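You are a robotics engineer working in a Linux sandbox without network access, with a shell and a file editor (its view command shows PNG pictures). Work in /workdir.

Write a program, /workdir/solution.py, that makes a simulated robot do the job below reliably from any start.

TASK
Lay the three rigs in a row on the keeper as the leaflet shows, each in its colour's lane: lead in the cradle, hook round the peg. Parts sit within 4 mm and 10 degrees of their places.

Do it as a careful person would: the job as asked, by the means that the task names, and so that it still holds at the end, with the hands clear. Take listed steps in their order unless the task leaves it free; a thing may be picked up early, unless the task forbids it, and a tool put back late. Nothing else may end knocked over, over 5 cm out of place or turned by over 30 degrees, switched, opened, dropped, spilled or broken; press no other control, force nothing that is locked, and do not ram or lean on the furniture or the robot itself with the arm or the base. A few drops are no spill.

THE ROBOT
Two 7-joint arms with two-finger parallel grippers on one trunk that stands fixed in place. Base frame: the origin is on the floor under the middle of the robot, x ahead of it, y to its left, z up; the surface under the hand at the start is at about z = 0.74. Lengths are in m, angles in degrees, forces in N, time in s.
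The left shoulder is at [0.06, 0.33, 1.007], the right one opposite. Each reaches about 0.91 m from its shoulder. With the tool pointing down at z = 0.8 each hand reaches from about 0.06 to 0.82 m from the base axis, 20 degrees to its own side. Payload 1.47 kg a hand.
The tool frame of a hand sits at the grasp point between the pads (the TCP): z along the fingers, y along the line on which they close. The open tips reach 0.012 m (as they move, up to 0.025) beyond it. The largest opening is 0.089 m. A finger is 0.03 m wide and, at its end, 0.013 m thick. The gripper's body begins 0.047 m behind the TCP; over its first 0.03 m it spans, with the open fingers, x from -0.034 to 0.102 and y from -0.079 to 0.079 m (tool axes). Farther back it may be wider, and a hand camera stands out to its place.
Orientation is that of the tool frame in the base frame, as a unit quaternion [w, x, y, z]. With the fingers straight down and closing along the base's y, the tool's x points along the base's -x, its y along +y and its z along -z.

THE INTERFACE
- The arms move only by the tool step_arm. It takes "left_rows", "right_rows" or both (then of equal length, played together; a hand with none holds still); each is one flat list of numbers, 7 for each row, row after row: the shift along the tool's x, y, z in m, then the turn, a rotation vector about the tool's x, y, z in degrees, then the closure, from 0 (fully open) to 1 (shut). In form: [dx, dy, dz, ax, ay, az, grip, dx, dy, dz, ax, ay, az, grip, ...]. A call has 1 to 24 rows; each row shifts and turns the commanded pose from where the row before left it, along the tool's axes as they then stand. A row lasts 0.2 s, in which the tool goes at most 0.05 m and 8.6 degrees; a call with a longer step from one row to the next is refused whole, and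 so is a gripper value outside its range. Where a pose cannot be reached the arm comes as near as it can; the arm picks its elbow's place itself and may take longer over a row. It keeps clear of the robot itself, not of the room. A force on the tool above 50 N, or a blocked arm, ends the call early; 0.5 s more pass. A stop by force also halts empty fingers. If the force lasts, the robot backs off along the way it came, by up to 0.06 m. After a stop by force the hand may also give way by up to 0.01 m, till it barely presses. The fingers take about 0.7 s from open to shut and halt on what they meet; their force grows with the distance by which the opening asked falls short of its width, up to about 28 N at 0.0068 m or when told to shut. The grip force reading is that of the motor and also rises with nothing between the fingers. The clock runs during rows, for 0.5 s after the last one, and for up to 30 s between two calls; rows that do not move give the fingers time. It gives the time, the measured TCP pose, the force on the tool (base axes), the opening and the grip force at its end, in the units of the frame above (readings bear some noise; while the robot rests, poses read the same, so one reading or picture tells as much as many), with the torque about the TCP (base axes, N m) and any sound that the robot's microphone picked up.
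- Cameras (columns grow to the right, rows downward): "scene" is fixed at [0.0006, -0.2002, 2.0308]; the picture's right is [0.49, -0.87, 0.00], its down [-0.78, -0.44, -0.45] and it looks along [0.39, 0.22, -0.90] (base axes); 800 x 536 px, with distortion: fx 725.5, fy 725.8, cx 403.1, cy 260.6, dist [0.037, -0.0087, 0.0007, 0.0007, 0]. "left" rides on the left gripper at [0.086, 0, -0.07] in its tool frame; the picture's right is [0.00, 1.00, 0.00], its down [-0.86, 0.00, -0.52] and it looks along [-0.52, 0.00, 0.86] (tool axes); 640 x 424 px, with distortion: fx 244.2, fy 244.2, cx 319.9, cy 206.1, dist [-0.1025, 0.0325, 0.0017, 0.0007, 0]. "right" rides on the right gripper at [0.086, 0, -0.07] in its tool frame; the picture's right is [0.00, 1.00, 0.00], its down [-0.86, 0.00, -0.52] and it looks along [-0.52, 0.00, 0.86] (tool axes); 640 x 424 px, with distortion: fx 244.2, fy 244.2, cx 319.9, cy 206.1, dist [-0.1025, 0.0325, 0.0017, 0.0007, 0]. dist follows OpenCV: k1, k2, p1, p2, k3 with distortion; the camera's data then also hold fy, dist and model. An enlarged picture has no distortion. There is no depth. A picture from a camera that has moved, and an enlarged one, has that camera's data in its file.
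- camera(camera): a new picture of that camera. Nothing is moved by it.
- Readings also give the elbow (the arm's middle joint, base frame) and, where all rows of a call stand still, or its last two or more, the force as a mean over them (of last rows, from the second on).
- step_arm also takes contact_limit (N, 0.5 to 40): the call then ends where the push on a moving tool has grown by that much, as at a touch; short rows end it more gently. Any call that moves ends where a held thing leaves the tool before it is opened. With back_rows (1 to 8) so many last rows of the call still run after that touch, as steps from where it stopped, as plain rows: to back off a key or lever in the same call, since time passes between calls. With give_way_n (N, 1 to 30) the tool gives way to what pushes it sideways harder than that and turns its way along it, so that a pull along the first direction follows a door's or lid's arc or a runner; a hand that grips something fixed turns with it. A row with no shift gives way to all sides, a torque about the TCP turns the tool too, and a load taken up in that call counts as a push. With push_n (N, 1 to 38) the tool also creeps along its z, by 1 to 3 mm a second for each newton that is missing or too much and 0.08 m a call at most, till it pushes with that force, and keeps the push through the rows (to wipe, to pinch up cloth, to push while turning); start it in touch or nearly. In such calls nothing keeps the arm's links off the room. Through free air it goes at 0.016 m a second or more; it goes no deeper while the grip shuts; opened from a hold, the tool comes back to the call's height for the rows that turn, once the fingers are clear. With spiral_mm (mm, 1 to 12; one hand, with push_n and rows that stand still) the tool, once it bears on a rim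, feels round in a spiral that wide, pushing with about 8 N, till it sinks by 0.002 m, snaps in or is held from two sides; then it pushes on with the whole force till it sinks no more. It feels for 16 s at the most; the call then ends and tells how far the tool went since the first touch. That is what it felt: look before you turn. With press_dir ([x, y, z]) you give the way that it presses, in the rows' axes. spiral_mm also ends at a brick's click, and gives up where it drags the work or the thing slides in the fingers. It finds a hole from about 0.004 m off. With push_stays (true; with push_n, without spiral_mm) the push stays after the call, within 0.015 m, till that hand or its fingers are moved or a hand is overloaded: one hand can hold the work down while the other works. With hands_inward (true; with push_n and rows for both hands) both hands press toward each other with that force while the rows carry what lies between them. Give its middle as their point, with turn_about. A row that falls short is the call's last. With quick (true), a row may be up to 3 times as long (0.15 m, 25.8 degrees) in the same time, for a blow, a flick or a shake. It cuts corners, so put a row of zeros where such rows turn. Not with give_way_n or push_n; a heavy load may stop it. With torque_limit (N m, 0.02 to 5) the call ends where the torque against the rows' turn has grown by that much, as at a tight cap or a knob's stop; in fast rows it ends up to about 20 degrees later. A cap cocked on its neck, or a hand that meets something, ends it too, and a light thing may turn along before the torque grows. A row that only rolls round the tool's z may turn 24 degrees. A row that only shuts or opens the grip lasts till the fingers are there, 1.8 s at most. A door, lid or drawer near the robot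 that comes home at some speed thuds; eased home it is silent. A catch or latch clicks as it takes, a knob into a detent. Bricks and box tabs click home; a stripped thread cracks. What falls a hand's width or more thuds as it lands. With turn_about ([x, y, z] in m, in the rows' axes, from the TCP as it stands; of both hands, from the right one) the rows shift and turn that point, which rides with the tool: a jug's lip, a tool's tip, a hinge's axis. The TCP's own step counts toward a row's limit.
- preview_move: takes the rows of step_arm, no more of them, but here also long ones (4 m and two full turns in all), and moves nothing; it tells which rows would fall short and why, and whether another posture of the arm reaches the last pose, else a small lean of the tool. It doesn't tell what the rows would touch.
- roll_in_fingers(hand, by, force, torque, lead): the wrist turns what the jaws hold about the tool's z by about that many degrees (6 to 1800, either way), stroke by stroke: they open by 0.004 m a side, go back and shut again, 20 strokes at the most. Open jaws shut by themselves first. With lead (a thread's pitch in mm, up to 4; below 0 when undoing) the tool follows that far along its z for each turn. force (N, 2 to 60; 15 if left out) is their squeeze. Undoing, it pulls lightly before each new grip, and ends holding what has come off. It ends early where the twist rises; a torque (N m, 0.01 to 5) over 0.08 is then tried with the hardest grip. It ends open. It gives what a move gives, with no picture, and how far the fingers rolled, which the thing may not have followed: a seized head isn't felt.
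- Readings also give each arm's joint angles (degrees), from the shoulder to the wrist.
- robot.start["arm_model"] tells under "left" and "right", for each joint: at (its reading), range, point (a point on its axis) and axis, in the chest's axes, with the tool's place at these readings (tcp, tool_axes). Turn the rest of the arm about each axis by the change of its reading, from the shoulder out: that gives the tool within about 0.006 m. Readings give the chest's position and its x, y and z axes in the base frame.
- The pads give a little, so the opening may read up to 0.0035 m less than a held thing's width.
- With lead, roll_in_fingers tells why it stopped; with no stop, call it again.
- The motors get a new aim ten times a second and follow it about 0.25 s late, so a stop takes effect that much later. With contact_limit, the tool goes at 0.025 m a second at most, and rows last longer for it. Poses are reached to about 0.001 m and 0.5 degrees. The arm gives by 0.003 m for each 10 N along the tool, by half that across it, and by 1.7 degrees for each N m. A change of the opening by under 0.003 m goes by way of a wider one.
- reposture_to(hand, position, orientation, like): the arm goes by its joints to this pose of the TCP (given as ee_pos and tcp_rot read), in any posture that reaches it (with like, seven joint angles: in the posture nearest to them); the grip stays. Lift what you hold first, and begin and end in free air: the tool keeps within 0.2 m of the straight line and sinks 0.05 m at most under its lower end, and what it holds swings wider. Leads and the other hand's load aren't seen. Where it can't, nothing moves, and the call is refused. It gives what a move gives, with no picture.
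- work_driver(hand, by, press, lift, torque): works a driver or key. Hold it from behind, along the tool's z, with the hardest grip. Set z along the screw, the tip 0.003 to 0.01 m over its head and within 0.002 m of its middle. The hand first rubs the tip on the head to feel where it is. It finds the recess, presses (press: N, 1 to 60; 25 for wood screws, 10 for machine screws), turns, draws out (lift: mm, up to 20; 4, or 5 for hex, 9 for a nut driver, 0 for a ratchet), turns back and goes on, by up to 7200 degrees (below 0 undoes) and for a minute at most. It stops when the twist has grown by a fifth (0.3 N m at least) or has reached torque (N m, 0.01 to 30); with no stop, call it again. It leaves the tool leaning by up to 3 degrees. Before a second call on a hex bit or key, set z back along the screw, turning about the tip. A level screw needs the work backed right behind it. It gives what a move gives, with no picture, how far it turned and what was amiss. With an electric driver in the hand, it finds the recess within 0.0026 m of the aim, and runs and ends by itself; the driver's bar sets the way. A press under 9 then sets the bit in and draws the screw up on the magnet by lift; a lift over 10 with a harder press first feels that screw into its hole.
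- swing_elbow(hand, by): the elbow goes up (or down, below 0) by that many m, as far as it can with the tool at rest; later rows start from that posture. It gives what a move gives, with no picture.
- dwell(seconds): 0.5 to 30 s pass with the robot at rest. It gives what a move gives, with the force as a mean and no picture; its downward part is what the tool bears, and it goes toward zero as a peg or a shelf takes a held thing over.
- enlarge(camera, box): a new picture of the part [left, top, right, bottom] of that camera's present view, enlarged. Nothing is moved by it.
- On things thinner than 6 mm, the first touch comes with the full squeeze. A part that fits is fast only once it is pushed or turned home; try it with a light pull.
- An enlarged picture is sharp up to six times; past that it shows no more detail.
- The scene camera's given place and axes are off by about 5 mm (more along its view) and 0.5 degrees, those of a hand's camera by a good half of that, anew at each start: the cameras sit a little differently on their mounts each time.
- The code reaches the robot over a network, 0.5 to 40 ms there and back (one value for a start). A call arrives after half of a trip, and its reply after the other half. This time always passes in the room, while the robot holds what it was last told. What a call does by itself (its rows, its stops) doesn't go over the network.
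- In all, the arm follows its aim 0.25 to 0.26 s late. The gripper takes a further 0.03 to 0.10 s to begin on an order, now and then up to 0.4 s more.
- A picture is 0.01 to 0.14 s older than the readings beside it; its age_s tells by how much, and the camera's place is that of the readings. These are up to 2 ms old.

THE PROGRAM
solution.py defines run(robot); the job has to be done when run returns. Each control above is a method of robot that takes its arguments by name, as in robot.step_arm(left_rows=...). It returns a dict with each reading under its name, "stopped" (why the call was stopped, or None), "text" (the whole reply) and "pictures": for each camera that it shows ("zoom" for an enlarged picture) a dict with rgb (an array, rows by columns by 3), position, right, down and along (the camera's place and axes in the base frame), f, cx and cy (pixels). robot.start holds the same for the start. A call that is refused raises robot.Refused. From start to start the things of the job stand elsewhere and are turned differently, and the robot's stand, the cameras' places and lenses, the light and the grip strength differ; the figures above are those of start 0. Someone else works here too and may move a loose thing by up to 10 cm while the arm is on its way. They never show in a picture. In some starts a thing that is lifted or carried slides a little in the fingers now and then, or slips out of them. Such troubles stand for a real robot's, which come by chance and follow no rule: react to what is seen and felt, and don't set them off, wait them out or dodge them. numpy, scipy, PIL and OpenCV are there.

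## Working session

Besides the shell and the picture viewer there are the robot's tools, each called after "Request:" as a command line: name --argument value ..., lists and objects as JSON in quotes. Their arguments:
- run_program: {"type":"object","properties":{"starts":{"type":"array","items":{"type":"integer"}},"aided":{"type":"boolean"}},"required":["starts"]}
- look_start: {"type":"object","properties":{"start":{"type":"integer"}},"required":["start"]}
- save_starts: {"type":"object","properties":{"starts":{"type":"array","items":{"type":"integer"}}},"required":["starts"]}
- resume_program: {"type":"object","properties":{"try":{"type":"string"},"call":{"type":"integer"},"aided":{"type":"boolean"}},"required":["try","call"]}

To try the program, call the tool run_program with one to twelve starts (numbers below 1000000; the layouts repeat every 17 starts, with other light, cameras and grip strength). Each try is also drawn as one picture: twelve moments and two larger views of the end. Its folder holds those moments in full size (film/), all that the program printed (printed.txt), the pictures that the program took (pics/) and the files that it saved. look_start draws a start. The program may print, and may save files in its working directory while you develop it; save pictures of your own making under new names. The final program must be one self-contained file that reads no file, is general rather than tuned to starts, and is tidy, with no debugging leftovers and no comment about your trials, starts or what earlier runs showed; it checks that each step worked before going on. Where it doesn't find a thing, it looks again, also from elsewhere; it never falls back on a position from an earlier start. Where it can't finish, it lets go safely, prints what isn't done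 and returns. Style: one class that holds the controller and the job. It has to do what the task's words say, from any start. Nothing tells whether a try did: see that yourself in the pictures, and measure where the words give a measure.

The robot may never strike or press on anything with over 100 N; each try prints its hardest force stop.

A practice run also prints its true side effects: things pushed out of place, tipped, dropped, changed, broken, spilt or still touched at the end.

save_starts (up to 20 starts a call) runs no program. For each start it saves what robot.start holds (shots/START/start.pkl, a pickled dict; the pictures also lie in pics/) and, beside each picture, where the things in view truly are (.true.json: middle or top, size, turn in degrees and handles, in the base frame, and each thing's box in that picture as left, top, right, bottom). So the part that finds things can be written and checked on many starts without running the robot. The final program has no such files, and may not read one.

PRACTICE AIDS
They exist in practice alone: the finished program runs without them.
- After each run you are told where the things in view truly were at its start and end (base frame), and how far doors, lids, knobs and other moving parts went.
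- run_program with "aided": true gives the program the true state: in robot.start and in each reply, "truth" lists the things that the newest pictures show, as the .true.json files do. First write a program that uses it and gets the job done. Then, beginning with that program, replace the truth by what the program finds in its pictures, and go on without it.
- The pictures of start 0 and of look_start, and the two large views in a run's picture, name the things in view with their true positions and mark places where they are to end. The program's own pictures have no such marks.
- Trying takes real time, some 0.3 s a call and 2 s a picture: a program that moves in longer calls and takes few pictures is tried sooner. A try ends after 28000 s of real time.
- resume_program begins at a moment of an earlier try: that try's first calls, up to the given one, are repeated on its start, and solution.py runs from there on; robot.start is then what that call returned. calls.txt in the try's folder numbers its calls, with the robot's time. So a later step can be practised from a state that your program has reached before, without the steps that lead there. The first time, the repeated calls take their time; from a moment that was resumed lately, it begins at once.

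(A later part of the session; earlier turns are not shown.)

```bash
cd /workdir; sed -n 1,60p solution.py; grep -n "def \|^class " solution.py
```

```text
"""Lay three fishing rigs on their keeper: each lead in its cradle, each hook round its peg.

A pose is [x, y, z, yaw, pitch, roll] in metres and degrees. A hook's frame sits in the middle of
its bead with x toward the bend, a lead's in its middle with x toward the eye. A hand's frame sits
between the finger tips with x toward its camera and z up the fingers. The keeper's frame sits on
the middle of the yellow stripe with x toward the blue lane and y toward the pegs.
"""
from itertools import combinations, product
from types import SimpleNamespace

import cv2
import numpy as np
from scipy.ndimage import map_coordinates
from scipy.optimize import least_squares
from scipy.sparse import coo_matrix
from scipy.sparse.csgraph import dijkstra
from scipy.spatial import cKDTree
from scipy.spatial.transform import Rotation

LANES = {"red": -0.055, "yellow": 0.0, "blue": 0.055}
STRIPE = np.array([0.0077, 0.0798])     # half width and half length
PEG = np.array([0.0115, 0.1360])        # from the middle of its stripe
KEEPER_TOP = 0.752
PART_LEVEL = 0.754                      # about where the middle of a lying part is
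RESTING_ROLL = 14.0                     # a lying hook leans on its point


def lathe(profile, sides):
    """Corner points of a body round the x axis, from (x, radius) pairs."""
    turn = np.arange(sides) * 2 * np.pi / sides
    return np.array([[x, r * np.cos(a), r * np.sin(a)] for x, r in profile for a in turn])


def hook_wire(bend=0.032, radius=0.012, point=0.019):
    """Points along the middle of the hook's wire, and its direction at each."""
    arc = np.radians(np.arange(0, 181, 15))
    line = np.array([[x, 0, 0] for x in np.arange(0.017, bend - 0.001, 0.003)]
                    + [[bend + radius * np.sin(a), radius * (np.cos(a) - 1), 0] for a in arc]
                    + [[x, -2 * radius, 0] for x in np.arange(bend - 0.003, point, -0.003)])
    return line, unit(np.gradient(line, axis=0))


def unit(vectors):
    return vectors / np.maximum(np.linalg.norm(vectors, axis=-1, keepdims=True), 1e-12)


BODY = {"hook": lathe([(-0.0116, 0.004), (-0.008, 0.0069), (0.008, 0.0069), (0.0116, 0.004)], 24),
        "lead": lathe([(-0.0198, 0.006), (-0.014, 0.0091), (0.014, 0.0091), (0.0198, 0.006)], 6)}
AREA = {"hook": 290e-6, "lead": 620e-6}  # of the coloured body's outline
WIRE, WIRE_RUN = hook_wire()
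OUTLINE = {"hook": np.vstack([BODY["hook"], WIRE]),
           "lead": np.linspace(BODY["lead"], BODY["lead"] * [-1, 1, 1], 7).reshape(-1, 3)}
QUARTER_TURN = np.array([[0, 1], [-1, 0]])
COMPASS = np.array([[np.cos(a), np.sin(a)] for a in np.arange(32) * np.pi / 16])
RING = np.array([[0.0226 + 0.002 * c, 0, 0.002 * s] for c, s in COMPASS])  # the lead's eye


# ---------------------------------------------------------------- geometry

def wrap(angle):
28:def lathe(profile, sides):
34:def hook_wire(bend=0.032, radius=0.012, point=0.019):
43:def unit(vectors):
60:def wrap(angle):
64:def axes(pose):
68:def place(pose, points):
73:def local(pose, points):
78:def pose_of(position, rotation):
82:def compose(pose, inner):
86:def relative(pose, other):
92:def make_view(picture, mount):
108:def remount(view, mount):
116:def depth(view, points):
120:def project(view, points):
125:def rays(view, pixels):
130:def on_level(view, pixels, z):
135:def sample(image, pixels, outside=0):
139:def disc(radius):
144:def silhouette(view, points):
150:def contours(mask):
155:def off_border(view, pixels, margin=2):
162:def spot_keeper(view):
180:def fit_keeper(views, mount, keeper, free):
185:    def on_keeper(x, view, pixels):
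189:    def misfits(x, edges):
193:    def solve(residuals, x):
216:def ignore_keeper(view, keeper):
230:def body_mask(view, colour, scale):
237:def blobs(view, colour, near):
251:def triangulate(sightings):
259:def extents(view, colour, region, scale):
273:def extent_misfit(view, seen, points, scale):
284:def ridge_maps(view, middle):
312:def ridge_strength(view, middle, pixels, runs):
322:def trace_wire(view, pose, scale, span):
336:def search_turn(views, colour, kind, middle):
366:def search_wire(view, colour, near):
383:def fit_part(views, colour, kind, pose, spread=(0.01, 0.01, 0.003, 30, 15, 30)):
391:    def misfits(pose):
398:    def residuals(pose):
419:def eye_likeness(view, pose):
434:def ring_roll(view, pose):
445:    def likeness(ring):
458:def find_part(views, colour, kind, near):
460:    def oddness(blob):
481:def measure_part(views, colour, kind, expected, favour=0.0):
486:    def worth(fit):
489:    def tries():
512:def match_parts(views, colour, known):
539:def loose_end(view, colour, near):
553:def green_lines(view):
559:def trace_braid(view, ends):
576:def meets_braid(view, braid, hook):
582:def is_fouled(view, kind, pose):
591:def clutter_map(views, keeper):
604:    def clutter(ends):
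656:class RigJob:
659:    def __init__(self, robot):
679:    def pose(self, hand):
685:    def shoulder(self, hand):
688:    def wrist(self, hand, pose):
692:    def heading(self, hand, pose):
696:    def stretch(self, hand, pose):
700:    def unwound(self, hand, pose, limit=166):
708:    def leaned(self, hand, pose):
721:    def posture(self, hand, pose, swivel):
728:        def turned(marks, free, joints):
740:    def swivel(self, hand):
743:    def crowding(self, hand, poses, swivel):
749:    def swivel_for(self, hand, poses):
753:    def next_swivel(self, hand, poses):
757:    def must_swivel(self, hand, poses):
762:    def camera_is_clear(self, pose):
767:    def sweep(self, hand, yaw):
772:    def turning_line(self, hand, yaw):
778:    def moved(self, reply):
785:    def travel(self, hand, target, swivel):
796:    def reposture(self, hand, target, swivel):
806:    def mind_elbow(self, hand, target):
813:    def turn_to(self, hand, yaw):
822:    def glide(self, hand, target, speed=0.2, ease=2, pivot=(0, 0, 0), **options):
841:    def follow(self, hand, path, **options):
851:    def wait(self, hand, rows=2):
854:    def set_opening(self, hand, opening):
858:    def rise(self, hand, height, **options):
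862:    def off_wall(self, hand, pose, gap):
867:    def approach(self, hand, target):
886:    def lower(self, hand, target, speed=0.012):
894:    def holds(self, hand, kind):
898:    def park(self, hand):
904:    def use(self, hand):
912:    def look(self, hand, point, half):
930:    def look_down(self, hand, point, half, offset, yaw=90, pitch=-15):
938:    def find_keeper(self):
949:    def calibrate(self, hand):
965:    def follow_keeper(self, view, tolerance):
974:    def survey(self, colour):
993:    def grip_yaw(self, pose):
997:    def examine(self, hand, colour, kind):
1020:    def in_hand(self, hand, colour, kind, held):
1031:    def eye_roll(self, pose):
1037:    def feel(self, hand):
1046:    def pick(self, hand, colour, kind, pose, bite):
1079:    def release(self, hand, kind):
1086:    def lift_and_turn(self, hand, yaw):
1092:    def shift(self, hand, colour, kind, held, spot):
1098:    def rub(self, hand, kind, pose, stroke, yaw):
1109:    def drag(self, hand, kind, pose, way):
1116:    def tease(self, hand, colour, point):
1129:    def roll_over(self, hand, pose):
1139:    def put_down(self, hand, colour, kind, held, spot):
1160:    def move_eye(self, hand, kind, held, yaw, legs, **options):
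1170:    def hoist(self, hand, colour, kind, held, yaw, goal):
1193:    def land(self, hand, colour, kind, held, landing, way):
1204:    def lay_down(self, hand, colour, kind, held, spot):
1212:    def abandon(self, hand, kind):
1223:    def seat_of(self, colour, kind):
1226:    def stage_of(self, colour, kind):
1231:    def tether(self, colour):
1235:    def hand_for(self, pose):
1240:    def free_layout(self, hand, kind):
1260:    def keeper_layout(self, colour, kind, held, hanging):
1274:    def fetch(self, colour, kind, aside=False):
1306:    def seat_lead(self, colour):
1345:    def seat_hook(self, colour):
1375:    def set_in(self, colour, kind, held):
1379:        def hand_pose():
1404:    def nearly_seated(self, colour, kind):
1408:    def nudge(self, colour, kind):
1427:    def check(self, colour, kind):
1449:    def loose(self, colour):
1453:    def handle(self, colour, failures):
1458:    def laid_out(self, colour):
1465:    def step(self, colour, failures):
1477:    def draw_back(self, colour):
1487:    def uncover(self, colour):
1509:    def lay(self, colour):
1526:    def work(self):
1535:    def run(self):
1553:def run(robot):
```

```bash
cd /workdir; sed -n 610,1554p solution.py | head -520
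```

```text
# ---------------------------------------------------------------- the robot and the job

FLIP = np.diag([1.0, -1.0, -1.0])       # between a hand's frame and its tool frame
TIP = 0.025                             # finger tips beyond the TCP
WRIST = np.array([0, 0, TIP + 0.247])   # in the hand's frame
CAMERA = np.array([0.086, 0, TIP + 0.07])  # in the hand's frame
FULL_OPENING = 0.089
ROW_TIME, MAX_ROWS = 0.2, 24
UP = np.array([0, 0, 1.0, 0, 0, 0])
SIDE = {"left": -1, "right": 1}
STRETCH = (0.172, 0.638)                # least and most from shoulder to wrist
ELBOW_HOUSING = 0.10                    # from the elbow joint, along its axis
WRIST_GAP = 0.089                       # least distance from the wrist's middle to the wall
CAMERA_REACH = 0.115                    # from the hand's axis
CAMERA_GAP = 0.015                      # least distance from the camera to the wall
WALL_GAP = 0.21                         # from the keeper's middle, past the cradles
LEAFLET_GAP = 0.26                      # from the keeper's middle, past the blue lane
EDGE_GAP = 0.14                         # from the keeper's middle, as near to the table's edge as is safe

OTHER = {"hook": "lead", "lead": "hook"}
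DIAMETER = {"hook": 0.014, "lead": 0.018}
RADIUS = {"hook": 0.007, "lead": 0.008}                 # height of a lying part's axis
WIDTH = {"hook": (0.010, 0.017), "lead": (0.013, 0.022)}  # openings that mean it is held
EYE = {"hook": np.array([-0.020, 0, 0]), "lead": np.array([0.025, 0, 0])}
HANG = {"hook": 0.252, "lead": 0.273}   # how far the rest of the rig hangs below the held part's eye
TOPPLE = {"hook": [(0.11, 0.19), (0.235, 0.125)], "lead": [(0.05, 0.255), (0.12, 0.19)]}  # that eye's run, height
TRAIL = {"hook": np.array([-0.085, 0, 0.085]), "lead": np.array([0, 0, 0.08])}  # where it is laid down from
SEAT = {"hook": np.array([0, 0.104, 0.007, 90, 0, 0]), "lead": np.array([0, -0.119, 0.008, 90, 0, 0])}
POST_TOP = {"hook": 0.010, "lead": 0.012}
BEND = np.array([0.032, -0.012, 0])     # middle of the hook's bend
MOST_TILT = {"hook": (5.5, 14), "lead": (8, 8)}  # seen swing and roll; by its peg a hook looks more rolled than it is
OVERROLL = 0.0035                       # stroke that presses a seated hook's point down
TETHER = 0.195                          # greatest distance between the eyes that leaves the braid slack
TABLE = -0.012                          # in the keeper's frame
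LANDING = {"lead": np.array([0.16, -0.095, TABLE]), "hook": np.array([0.16, 0.11, TABLE])}
STAGE = {"lead": np.array([0.15, -0.06, TABLE + 0.008, 90, 0, 0]),
         "hook": np.array([0.156, 0.112, TABLE + 0.007, 85, 0, 0])}
NEAR_STAGE = {"red": np.array([0.026, 0.03, 0.007, 80, 0, 0]),      # for a hook, within the tether
              "yellow": np.array([0.028, 0.03, 0.007, 80, 0, 0]),
              "blue": np.array([0.14, 0.085, TABLE + 0.007, 65, 0, 0])}
MOST_TOPPLES = 12                       # for one lead, to bring its eye upright
MOST_NUDGES = 4                         # for a part that does not lie true in its place
MOST_STEPS = 40                         # for one rig


class RigJob:
    """Controls the arms and does the job."""

    def __init__(self, robot):
        self.robot = robot
        self.state = robot.start
        self.model = robot.start["arm_model"]
        self.chest = np.array(robot.start["chest position"])
        self.closure = {hand: 0.0 for hand in SIDE}
        self.mount = {}
        self.calibrated = set()
        self.keeper = None
        self.wall = self.shoulder("right")[1] - 0.16
        self.leaflet = np.inf
        self.views = []
        self.fouled = False     # whether braid crosses the part that was examined last
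        self.misses = self.nudges = 0
        self.topples = dict.fromkeys(LANES, 0)
        self.at = {colour: {} for colour in LANES}
        self.seated = {colour: set() for colour in LANES}

    # ------------------------------------------------------------ arm geometry

    def pose(self, hand):
        w, x, y, z = self.state[hand + "_tcp_rot"]
        rotation = Rotation.from_quat([x, y, z, w]).as_matrix() @ FLIP
        tips = np.array(self.state[hand + "_ee_pos"]) - TIP * rotation[:, 2]
        return pose_of(tips, rotation)

    def shoulder(self, hand):
        return self.chest + self.model[hand]["point"][0]

    def wrist(self, hand, pose):
        """The wrist's place as seen from the shoulder."""
        return place(pose, WRIST) - self.shoulder(hand)

    def heading(self, hand, pose):
        x, y, _ = self.wrist(hand, pose)
        return np.degrees(np.arctan2(y, x))

    def stretch(self, hand, pose):
        x, y, z = self.wrist(hand, pose)
        return np.hypot(np.hypot(x, y) - 0.076, z)

    def unwound(self, hand, pose, limit=166):
        """The pose with its yaw counted, and kept, within the range of the last joint.

        A yaw midway between that range's ends goes to the end that the joint is nearer to.
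        """
        heading, bias = self.heading(hand, pose), -0.06 * SIDE[hand] * self.state[hand + "_joint angles"][6]
        return np.r_[pose[:3], heading + np.clip(wrap(pose[3] - heading - bias) + bias, -limit, limit), pose[4:]]

    def leaned(self, hand, pose):
        """The pose with the hand leaning as far as the wall and the reach need, and the lean for the reach."""
        too_near = np.clip(self.wall + WRIST_GAP - place(pose, WRIST)[1], 0, 0.1)
        upright = Rotation.from_rotvec([-too_near / WRIST[2], 0, 0])
        heading = np.radians(self.heading(hand, pose))
        axis = np.array([np.sin(heading), -np.cos(heading), 0]) * np.sign(self.stretch(hand, pose) - STRETCH[0])
        for lean in range(0, 41):
            turn = Rotation.from_rotvec(lean * axis, degrees=True) * upright
            result = pose_of(pose[:3], turn.as_matrix() @ axes(pose))
            if STRETCH[0] <= self.stretch(hand, result) <= STRETCH[1]:
                break
        return result, lean

    def posture(self, hand, pose, swivel):
        """Joint angles for a pose with the third joint at swivel, and the elbow housing's place."""
        model = self.model[hand]
        points, joint_axes = np.array(model["point"]) + self.chest, unit(np.array(model["axis"]))
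        tool = self.chest + model["tcp"] + np.r_[np.zeros((1, 3)), 0.1 * np.array(model["tool_axes"])]
        goal = place(pose, [0, 0, TIP] + np.r_[np.zeros((1, 3)), 0.1 * FLIP])

        def turned(marks, free, joints):
            change = np.insert(free, 2, swivel) - model["at"]
            turns = Rotation.from_rotvec(joint_axes * change[:, None], degrees=True).as_matrix()
            for joint in reversed(range(joints)):
                marks = points[joint] + (marks - points[joint]) @ turns[joint].T
            return marks

        heading = self.heading(hand, pose)
        guess = [SIDE[hand] * heading - swivel, 10, 110, 0, 60, SIDE[hand] * wrap(heading - pose[3])]
        free = least_squares(lambda free: (turned(tool, free, 7) - goal).ravel(), guess, x_scale=50, max_nfev=40).x
        return np.insert(free, 2, swivel), turned(points[3] - ELBOW_HOUSING * joint_axes[3], free, 3)

    def swivel(self, hand):
        return self.state[hand + "_joint angles"][2]

    def crowding(self, hand, poses, swivel):
        """How far the elbow comes into a wide margin before the wall, at these poses."""
        if hand == "left":
            return 0.0
        return max(0.0, self.wall + 0.11 - min(self.posture(hand, pose, swivel)[1][1] for pose in poses))

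    def swivel_for(self, hand, poses):
        """The third joint's angle that keeps the elbow off the wall at these poses."""
        return min((0, 15, -15, 30), key=lambda swivel: self.crowding(hand, poses, swivel) + 3e-5 * swivel ** 2)

    def next_swivel(self, hand, poses):
        """The same, as far as one move may change it without bulging much."""
        return np.clip(self.swivel_for(hand, poses), self.swivel(hand) - 24, self.swivel(hand) + 24)

    def must_swivel(self, hand, poses):
        now = self.crowding(hand, poses, self.swivel(hand))
        return abs(self.swivel(hand)) > 45 or (
            now > 0.05 and now > self.crowding(hand, poses, self.swivel_for(hand, poses)) + 0.005)

    def camera_is_clear(self, pose):
        """Whether the camera of a low hand at this pose stays off the wall and the leaflet."""
        x, y, _ = place(np.r_[pose[:4], 0, 0], [CAMERA_REACH, 0, 0])
        return y > self.wall + CAMERA_GAP and x < max(self.leaflet, pose[0] + 0.04)

    def sweep(self, hand, yaw):
        """The yaws that the hand passes as it turns to this one."""
        pose = self.pose(hand)
        return np.linspace(self.unwound(hand, pose, 180)[3], self.unwound(hand, np.r_[pose[:3], yaw, pose[4:]])[3], 19)

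    def turning_line(self, hand, yaw):
        """The least y of the hand at which its camera stays off the wall all through that turn."""
        return self.wall + CAMERA_GAP - CAMERA_REACH * np.sin(np.radians(self.sweep(hand, yaw))).min()

    # ------------------------------------------------------------ motion

    def moved(self, reply):
        """Keep the readings that a move ends with; False if it was stopped."""
        self.state = reply
        if "left the tool" in (reply["stopped"] or ""):
            print("A part has slipped from the fingers.")
        return not reply["stopped"]

    def travel(self, hand, target, swivel):
        """Go through free air by the joints, which also sets the elbow's lean.

        Such a way bulges, so it is taken in short legs near the wall.
        """
        start, end = self.unwound(hand, self.pose(hand), 180), self.unwound(hand, self.leaned(hand, target)[0])
        by_wall = min(place(pose, WRIST)[1] for pose in (start, end)) < self.wall + 0.2
        legs = 1 + by_wall * int(np.linalg.norm(end[:3] - start[:3]) / 0.14)
        return (all(self.reposture(hand, pose, self.next_swivel(hand, [pose]))
                    for pose in np.linspace(start, end, legs + 1)[1:-1]) and self.reposture(hand, end, swivel))

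    def reposture(self, hand, target, swivel):
        target = self.unwound(hand, self.leaned(hand, target)[0])
        joints, _ = self.posture(hand, target, swivel)
        x, y, z, w = Rotation.from_matrix(axes(target) @ FLIP).as_quat().tolist()
        try:
            return self.moved(self.robot.reposture_to(hand=hand, position=place(target, [0, 0, TIP]).tolist(),
                                                      orientation=[w, x, y, z], like=joints.tolist()))
        except self.robot.Refused:
            return self.glide(hand, target)

    def mind_elbow(self, hand, target):
        """Lean the elbow away from the wall, with the hand at rest, if the way to this pose needs it."""
        poses = [self.pose(hand), target]
        for _ in range(3):
            if self.must_swivel(hand, poses):
                self.travel(hand, poses[0], self.next_swivel(hand, poses))

    def turn_to(self, hand, yaw):
        """Turn the hand by its last joint alone, far enough from the wall for its camera to pass."""
        if np.ptp(self.sweep(hand, yaw)) > 35:
            pose = self.pose(hand)
            if pose[1] < self.turning_line(hand, yaw):
                pose[1] = self.turning_line(hand, yaw)
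                self.glide(hand, pose, speed=0.08)
            self.travel(hand, np.r_[pose[:3], yaw, pose[4:]], self.swivel(hand))

    def glide(self, hand, target, speed=0.2, ease=2, pivot=(0, 0, 0), **options):
        """Move the hand's pivot point in a straight line; speed builds up twice over ease rows.

        Returns False if the move was stopped.
        """
        start, end = self.unwound(hand, self.pose(hand), 180), self.unwound(hand, target)
        start, end = (np.r_[place(pose, pivot), pose[3:]] for pose in (start, end))
        change = end - start
        steps = max(1, np.linalg.norm(change[:3]) / (speed * ROW_TIME), np.linalg.norm(change[3:]) / 7.5)
        legs = int(np.ceil(steps / (MAX_ROWS - 2 * ease + 1)))
        profile = np.ones(int(np.ceil(steps / legs)))
        profile = np.convolve(np.convolve(profile, np.ones(ease)), np.ones(ease))
        for leg in range(legs):
            path = start + change * (leg + np.cumsum(profile)[:, None] / profile.sum()) / legs
            path[:, :3] -= axes(path) @ pivot
            if not self.follow(hand, path, **options):
                return False
        return True

    def follow(self, hand, path, **options):
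        rows, last = [], self.pose(hand)
        for pose in path:
            tool = axes(last) @ FLIP
            shift = (place(pose, [0, 0, TIP]) - place(last, [0, 0, TIP])) @ tool
            turn = Rotation.from_matrix(tool.T @ axes(pose) @ FLIP).as_rotvec(degrees=True)
            rows += [*shift.tolist(), *turn.tolist(), self.closure[hand]]
            last = pose
        return self.moved(self.robot.step_arm(**{hand + "_rows": rows}, **options))

    def wait(self, hand, rows=2):
        self.moved(self.robot.step_arm(**{hand + "_rows": [0, 0, 0, 0, 0, 0, self.closure[hand]] * rows}))

    def set_opening(self, hand, opening):
        self.closure[hand] = float(np.clip(1 - opening / FULL_OPENING, 0, 1))
        self.wait(hand, 1)

    def rise(self, hand, height, **options):
        target = self.pose(hand) + height * UP
        return self.glide(hand, self.leaned(hand, target)[0], **options)

    def off_wall(self, hand, pose, gap):
        """The pose within reach, with hand and wrist at least this far from the wall."""
        too_near = self.wall + gap - min(pose[1], place(pose, WRIST)[1])
        return self.leaned(hand, pose + [0, max(too_near, 0), 0, 0, 0, 0])[0]

    def approach(self, hand, target):
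        """Go to a pose above the work without passing low over anything on the way."""
        target = self.off_wall(hand, target, 0.092)
        start, end = self.unwound(hand, self.pose(hand), 180), self.unwound(hand, target)
        ahead = [target, target - 0.05 * UP]
        if (np.linalg.norm(end[:2] - start[:2]) < 0.12 and abs(end[3] - start[3]) < 35
                and not self.must_swivel(hand, ahead)):
            if start[2] < end[2] - 0.02:
                self.rise(hand, end[2] - start[2])
            return self.glide(hand, target)
        # A way by the joints is curved, so it begins and ends well off the table and the wall.
        out, back = (self.off_wall(hand, pose + max(PART_LEVEL + 0.13 - pose[2], 0) * UP, 0.125)
                     for pose in (start, end))
        if np.linalg.norm(out[:3] - start[:3]) > 0.01:
            self.mind_elbow(hand, out)
            self.glide(hand, out)
        return (self.travel(hand, back, self.swivel_for(hand, ahead))
                and (np.allclose(back[:3], end[:3]) or self.glide(hand, target)))

    def lower(self, hand, target, speed=0.012):
        """Go gently to a pose, or until a touch; returns how far above it the hand stays."""
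        for _ in range(2):
            touched = not self.glide(hand, target, speed=speed, ease=1, contact_limit=2.5)
            if touched or np.linalg.norm(self.pose(hand)[:3] - target[:3]) < 0.0008:
                break
        return self.pose(hand)[2] - target[2]

    def holds(self, hand, kind):
        narrowest, widest = WIDTH[kind]
        return self.closure[hand] == 1 and narrowest < self.state[hand + "_width"] < widest

    def park(self, hand):
        """Take a hand out of the other one's way."""
        rest = np.array([0.45, 0.52, 1.055] if hand == "left" else [0.50, self.wall + 0.15, 1.20])
        if np.linalg.norm(self.pose(hand)[:3] - rest) > 0.02:
            self.approach(hand, np.r_[rest, 0, 0, 0])

    def use(self, hand):
        """Make room for this hand, and see that its camera is calibrated on the keeper as that now stands."""
        self.park("left" if hand == "right" else "right")
        if hand not in self.calibrated:
            self.calibrate(hand)

    # ------------------------------------------------------------ looking

    def look(self, hand, point, half):
        """An enlarged view that reaches about half metres round a point."""
        self.wait(hand)
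        lens = self.robot.start["pictures"][hand]
        rows, columns = lens["rgb"].shape[:2]
        x, y, z = local(self.pose(hand), point) - CAMERA
        ahead = max(-0.515 * x - 0.857 * z, 0.02)
        flat = np.array([-y, 0.515 * z - 0.857 * x]) / ahead
        flat *= 1 + lens["dist"][0] * min(flat @ flat, 1.5)
        size = np.clip(lens["f"] * half / ahead, rows / 12, rows / 2) * np.array([columns / rows, 1])
        middle = np.clip(flat * lens["f"] + [lens["cx"], lens["cy"]], size, [columns, rows] - size)
        box = np.r_[middle - size, middle + size].round().astype(int).tolist()
        picture = self.robot.enlarge(camera=hand, box=box)["pictures"]["zoom"]
        view = make_view(picture, self.mount.get(hand, np.zeros(6)))
        if self.keeper is not None:
            ignore_keeper(view, self.keeper)
        return view

    def look_down(self, hand, point, half, offset, yaw=90, pitch=-15):
        """A view of a point from a camera at this offset from it."""
        pose = np.array([0, 0, 0, yaw, pitch, 0], float)
        pose[:3] = point + offset - place(pose, CAMERA)
        self.closure[hand] = 0.0
        self.approach(hand, pose)
        return self.look(hand, point, half)

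    def find_keeper(self):
        """Search for the keeper, and measure it along with the right camera's mount."""
        for x, y in ((0.45, -0.28), (0.45, -0.10), (0.35, -0.28), (0.55, -0.20), (0.45, 0.10)):
            keeper = spot_keeper(self.look_down("right", np.array([x, y, KEEPER_TOP]), 0.24, (0, 0.11, 0.44)))
            if keeper is not None:
                if self.keeper is None:
                    self.wall, self.leaflet = keeper[1] - WALL_GAP, keeper[0] + LEAFLET_GAP
                self.keeper = keeper
                return self.calibrate("right")
        raise RuntimeError("the keeper was not found")

    def calibrate(self, hand):
        """Find the error of a hand camera's mount, and the keeper's exact pose, from the stripes."""
        stations = {"right": (((0, 0.03, 0.34), 90, -26), ((0, 0.11, 0.21), 90, -3), ((0.05, 0, 0.30), 0, -21),
                              ((0, -0.11, 0.21), -90, -3), ((0, -0.02, 0.27), -90, -26)),
                    "left": (((-0.08, 0.22, 0.30), 110, 3), ((-0.04, 0.24, 0.36), 70, 0))}[hand]
        views = []
        for _ in range(2):
            views += [self.look_down(hand, self.keeper[:3], 0.10, *station) for station in stations]
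            free = ("mount", "keeper") if hand == "right" else ("mount",)
            mount, keeper, misfit = fit_keeper(views, np.zeros(6), self.keeper, free)
            if misfit < 0.0008:
                self.mount[hand], self.keeper = mount, keeper
                self.calibrated.add(hand)
                return
        raise RuntimeError("the keeper's stripes could not be measured")

    def follow_keeper(self, view, tolerance):
        """Take up the keeper's rough new place if it has been moved; False if it is not in this view from above."""
        _, keeper, misfit = fit_keeper([view], self.mount["right"], self.keeper, ("keeper",))
        change = relative(self.keeper, keeper)
        if misfit < 0.0006 and np.linalg.norm(change[:2]) + 0.0025 * abs(change[3]) > tolerance:
            self.keeper = keeper
            self.calibrated.discard("right")
        return misfit < 0.0006

    def survey(self, colour):
        """Search for the parts of a rig whose place is not known, first round the one that is."""
        self.use("right")
        self.views = []
        spots = place(self.keeper, [[x, y, 0] for y in (0.41, 0.14, 0.55, 0.28, 0.02) for x in (-0.06, 0.06)])
        for known in self.at[colour].values():
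            spots = spots[np.argsort(np.linalg.norm(spots - known[:3], axis=1))[:6]]
        for spot in spots:
            self.views.append(self.look_down("right", spot, 0.25, (0, 0.02, 0.46)))
            found = match_parts(self.views, colour, self.at[colour])
            if len(found) == 2:
                break
        self.at[colour] = found
        # On its own stripe a part shows only from close by.
        for kind, y in product(BODY, (-0.055, 0, 0.055)):
            if kind not in found and OTHER[kind] in self.seated[colour]:
                found[kind] = compose(self.keeper, np.array([LANES[colour], y, RADIUS[kind], 90, 0, 0]))
                self.examine("right", colour, kind)

    def grip_yaw(self, pose):
        """The hand's yaw for a part: with the camera at its front, if there is room for it."""
        return pose[3] if self.camera_is_clear(pose) else pose[3] + 180

    def examine(self, hand, colour, kind):
        """Measure a lying part from close by and stay above it; None if it is not there."""
        pose = self.at[colour].pop(kind)
        for _ in range(2):
            yaw, views = self.grip_yaw(pose), []
            stance, asides = np.r_[pose[:3], yaw, 0, 0], (0.045 if np.sin(np.radians(yaw)) > 0 else -0.045, 0)
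            off_stripe = np.abs(local(self.keeper, pose[:3])[:2] - [LANES[colour], 0]) - STRIPE
            if kind == "lead" and off_stripe.max() < 0.006:
                # Seen at a slant, it stands out from its stripe.
                stance[3], asides = self.keeper[3] + 90, (0.09, -0.09)
            for aside in asides:
                self.approach(hand, compose(stance, np.array([-0.025, aside, 0.06, 0, 0, 0])))
                views.append(self.look(hand, place(pose, BEND / 3 * (kind == "hook")), 0.065))
            fit, sure = measure_part(views, colour, kind, pose)
            if sure:
                self.at[colour][kind] = fit.pose
                self.fouled = is_fouled(views[-1], kind, fit.pose)
                return fit.pose
            if fit is None or fit.wire < 0.4:
                break
            pose = np.r_[fit.pose[:2], pose[2], fit.pose[3:]]
        return None

    def in_hand(self, hand, colour, kind, held):
        """Where the held part is now seen, in the hand's frame."""
        pose = compose(self.pose(hand), held)
        view = self.look(hand, place(pose, BEND / 2 * (kind == "hook")), 0.036)
        for loose in (1, 3):
            fit = fit_part([view], colour, kind, pose, np.array([0.003, 0.003, 0.001, 5, 5, 8]) * loose)
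            if fit.misfit < 0.0008 and fit.wire > 0.45:
                return relative(self.pose(hand), fit.pose)
            pose = fit.pose
        return held

    def eye_roll(self, pose):
        """How far a lead right before the right hand's camera is rolled from having its eye upright."""
        return ring_roll(self.look("right", place(pose, RING.mean(0)), 0.01), pose)

    # ------------------------------------------------------------ handling

    def feel(self, hand):
        """Press a little on what a finger stands on; returns the level direction away from it."""
        pose = self.pose(hand)
        self.follow(hand, [pose - 0.0025 * UP])
        self.wait(hand, 3)
        force, torque = (np.array(self.state[hand + key]) @ axes(pose) for key in ("_contact_force", "_ft_torque"))
        self.follow(hand, [pose])
        return unit(axes(pose) @ [torque[1] + TIP * force[0], TIP * force[1] - torque[0], 0] * [1, 1, 0])

    def pick(self, hand, colour, kind, pose, bite):
        """Pinch a part with the tips bite below its axis, or as deep as they get.

        Returns the part's pose in the hand, or None, and the way out from what kept a finger up, or None.
        A part that cannot be pinched for that is drawn out that way.
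        """
        yaw = self.grip_yaw(pose)
        along = np.sign(np.cos(np.radians(yaw - pose[3])))
        roll = 7 if kind == "hook" else np.clip(pose[5], -10, 10)
        grip = np.r_[pose[:3], yaw, along * np.clip(pose[4], -12, 12) / 2, along * roll]
        grip = compose(self.leaned(hand, grip)[0], -bite * UP)
        self.closure[hand] = 1 - (DIAMETER[kind] + (0.009, 0.015)[self.misses % 2]) / FULL_OPENING
        self.turn_to(hand, yaw)
        reached, way_out = -np.inf, None
        if self.glide(hand, compose(grip, 0.02 * UP), speed=0.12):
            reached = bite - self.lower(hand, grip)
            way_out = self.feel(hand) if reached < bite / 5 else None
        if reached > (-0.003 if kind == "hook" else 0):
            if reached < bite - 0.001:
                self.follow(hand, [self.pose(hand) + 0.0006 * UP])
            self.set_opening(hand, 0)
            self.wait(hand)
        if self.holds(hand, kind):
            self.misses = 0
            held = relative(self.pose(hand), pose)
            return np.r_[held[0], 0, held[2], 0 if along > 0 else 180, held[4:]], way_out
        self.release(hand, kind)
        if way_out is None:
            self.misses += 1
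        else:
            self.at[colour][kind] = self.drag(hand, kind, pose, way_out)
        return None, None

    def release(self, hand, kind):
        if self.closure[hand] == 1:
            self.set_opening(hand, max(DIAMETER[kind], self.state[hand + "_width"]) + 0.007)
        self.wait(hand, 1)
        self.glide(hand, compose(self.pose(hand), 0.045 * UP), speed=0.08)
        self.closure[hand] = 0.0

    def lift_and_turn(self, hand, yaw):
        """Lift the held part and turn it; for a wide turn, so high that its braid hangs below the fingers."""
        height = 0.04 if np.ptp(self.sweep(hand, yaw)) < 100 else 0.13
        self.rise(hand, PART_LEVEL + height - self.pose(hand)[2], speed=0.06)
        self.turn_to(hand, yaw)

    def shift(self, hand, colour, kind, held, spot):
        """Move the held part a little way, and lay it at a level pose."""
        self.lift_and_turn(hand, spot[3] - held[3])
        self.glide(hand, np.r_[spot[:2], spot[2] + 0.04, self.pose(hand)[3:]], speed=0.1)
        self.put_down(hand, colour, kind, held, spot)

    def rub(self, hand, kind, pose, stroke, yaw):
        """Bear on a lying part's top with the shut finger tips, and draw them along by a stroke."""
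        start = self.leaned(hand, np.r_[pose[:3] - stroke / 4 + [0, 0, RADIUS[kind]], yaw, 0, 0])[0]
        self.closure[hand] = 1.0
        self.turn_to(hand, yaw)
        if self.glide(hand, start + 0.016 * UP, speed=0.06) and self.lower(hand, start - 0.004 * UP) < 0.010:
            shares = np.linspace(0, 1, 8 + int(np.linalg.norm(stroke) / 0.005))
            self.follow(hand, self.pose(hand) + np.outer(shares, np.r_[stroke, 0, 0, 0]), push_n=3.5, contact_limit=15)
        self.rise(hand, 0.045, speed=0.08)
        self.closure[hand] = 0.0

    def drag(self, hand, kind, pose, way):
        """Draw a lying part a little way along, but not to the table's edge; returns its likely pose."""
        stroke = 0.03 * way
        stroke[0] = max(stroke[0], min(self.keeper[0] - EDGE_GAP - pose[0], 0))
        self.rub(hand, kind, pose, stroke, self.grip_yaw(pose))
        return pose + np.r_[0.7 * stroke, 0, 0, 0]

    def tease(self, hand, colour, point):
        """Take a heap apart in which no part can be made out, by an end that sticks out.

        That end is laid down at a tilt, so a lead that stands upright falls over.
        """
        point = np.r_[point[:2], PART_LEVEL]
        end = loose_end(self.look_down(hand, point, 0.065, (0, 0, 0.2)), colour, point)
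        if end is not None:
            held, _ = self.pick(hand, colour, "lead", end, 0.011)
            if held is not None:
                self.shift(hand, colour, "lead", held + [0, 0, 0, 0, 0, 30], end + [0, 0.07, 0, 0, 0, 0])
            self.at[colour] = {kind: self.at[colour][kind] for kind in self.seated[colour]}

    def roll_over(self, hand, pose):
```

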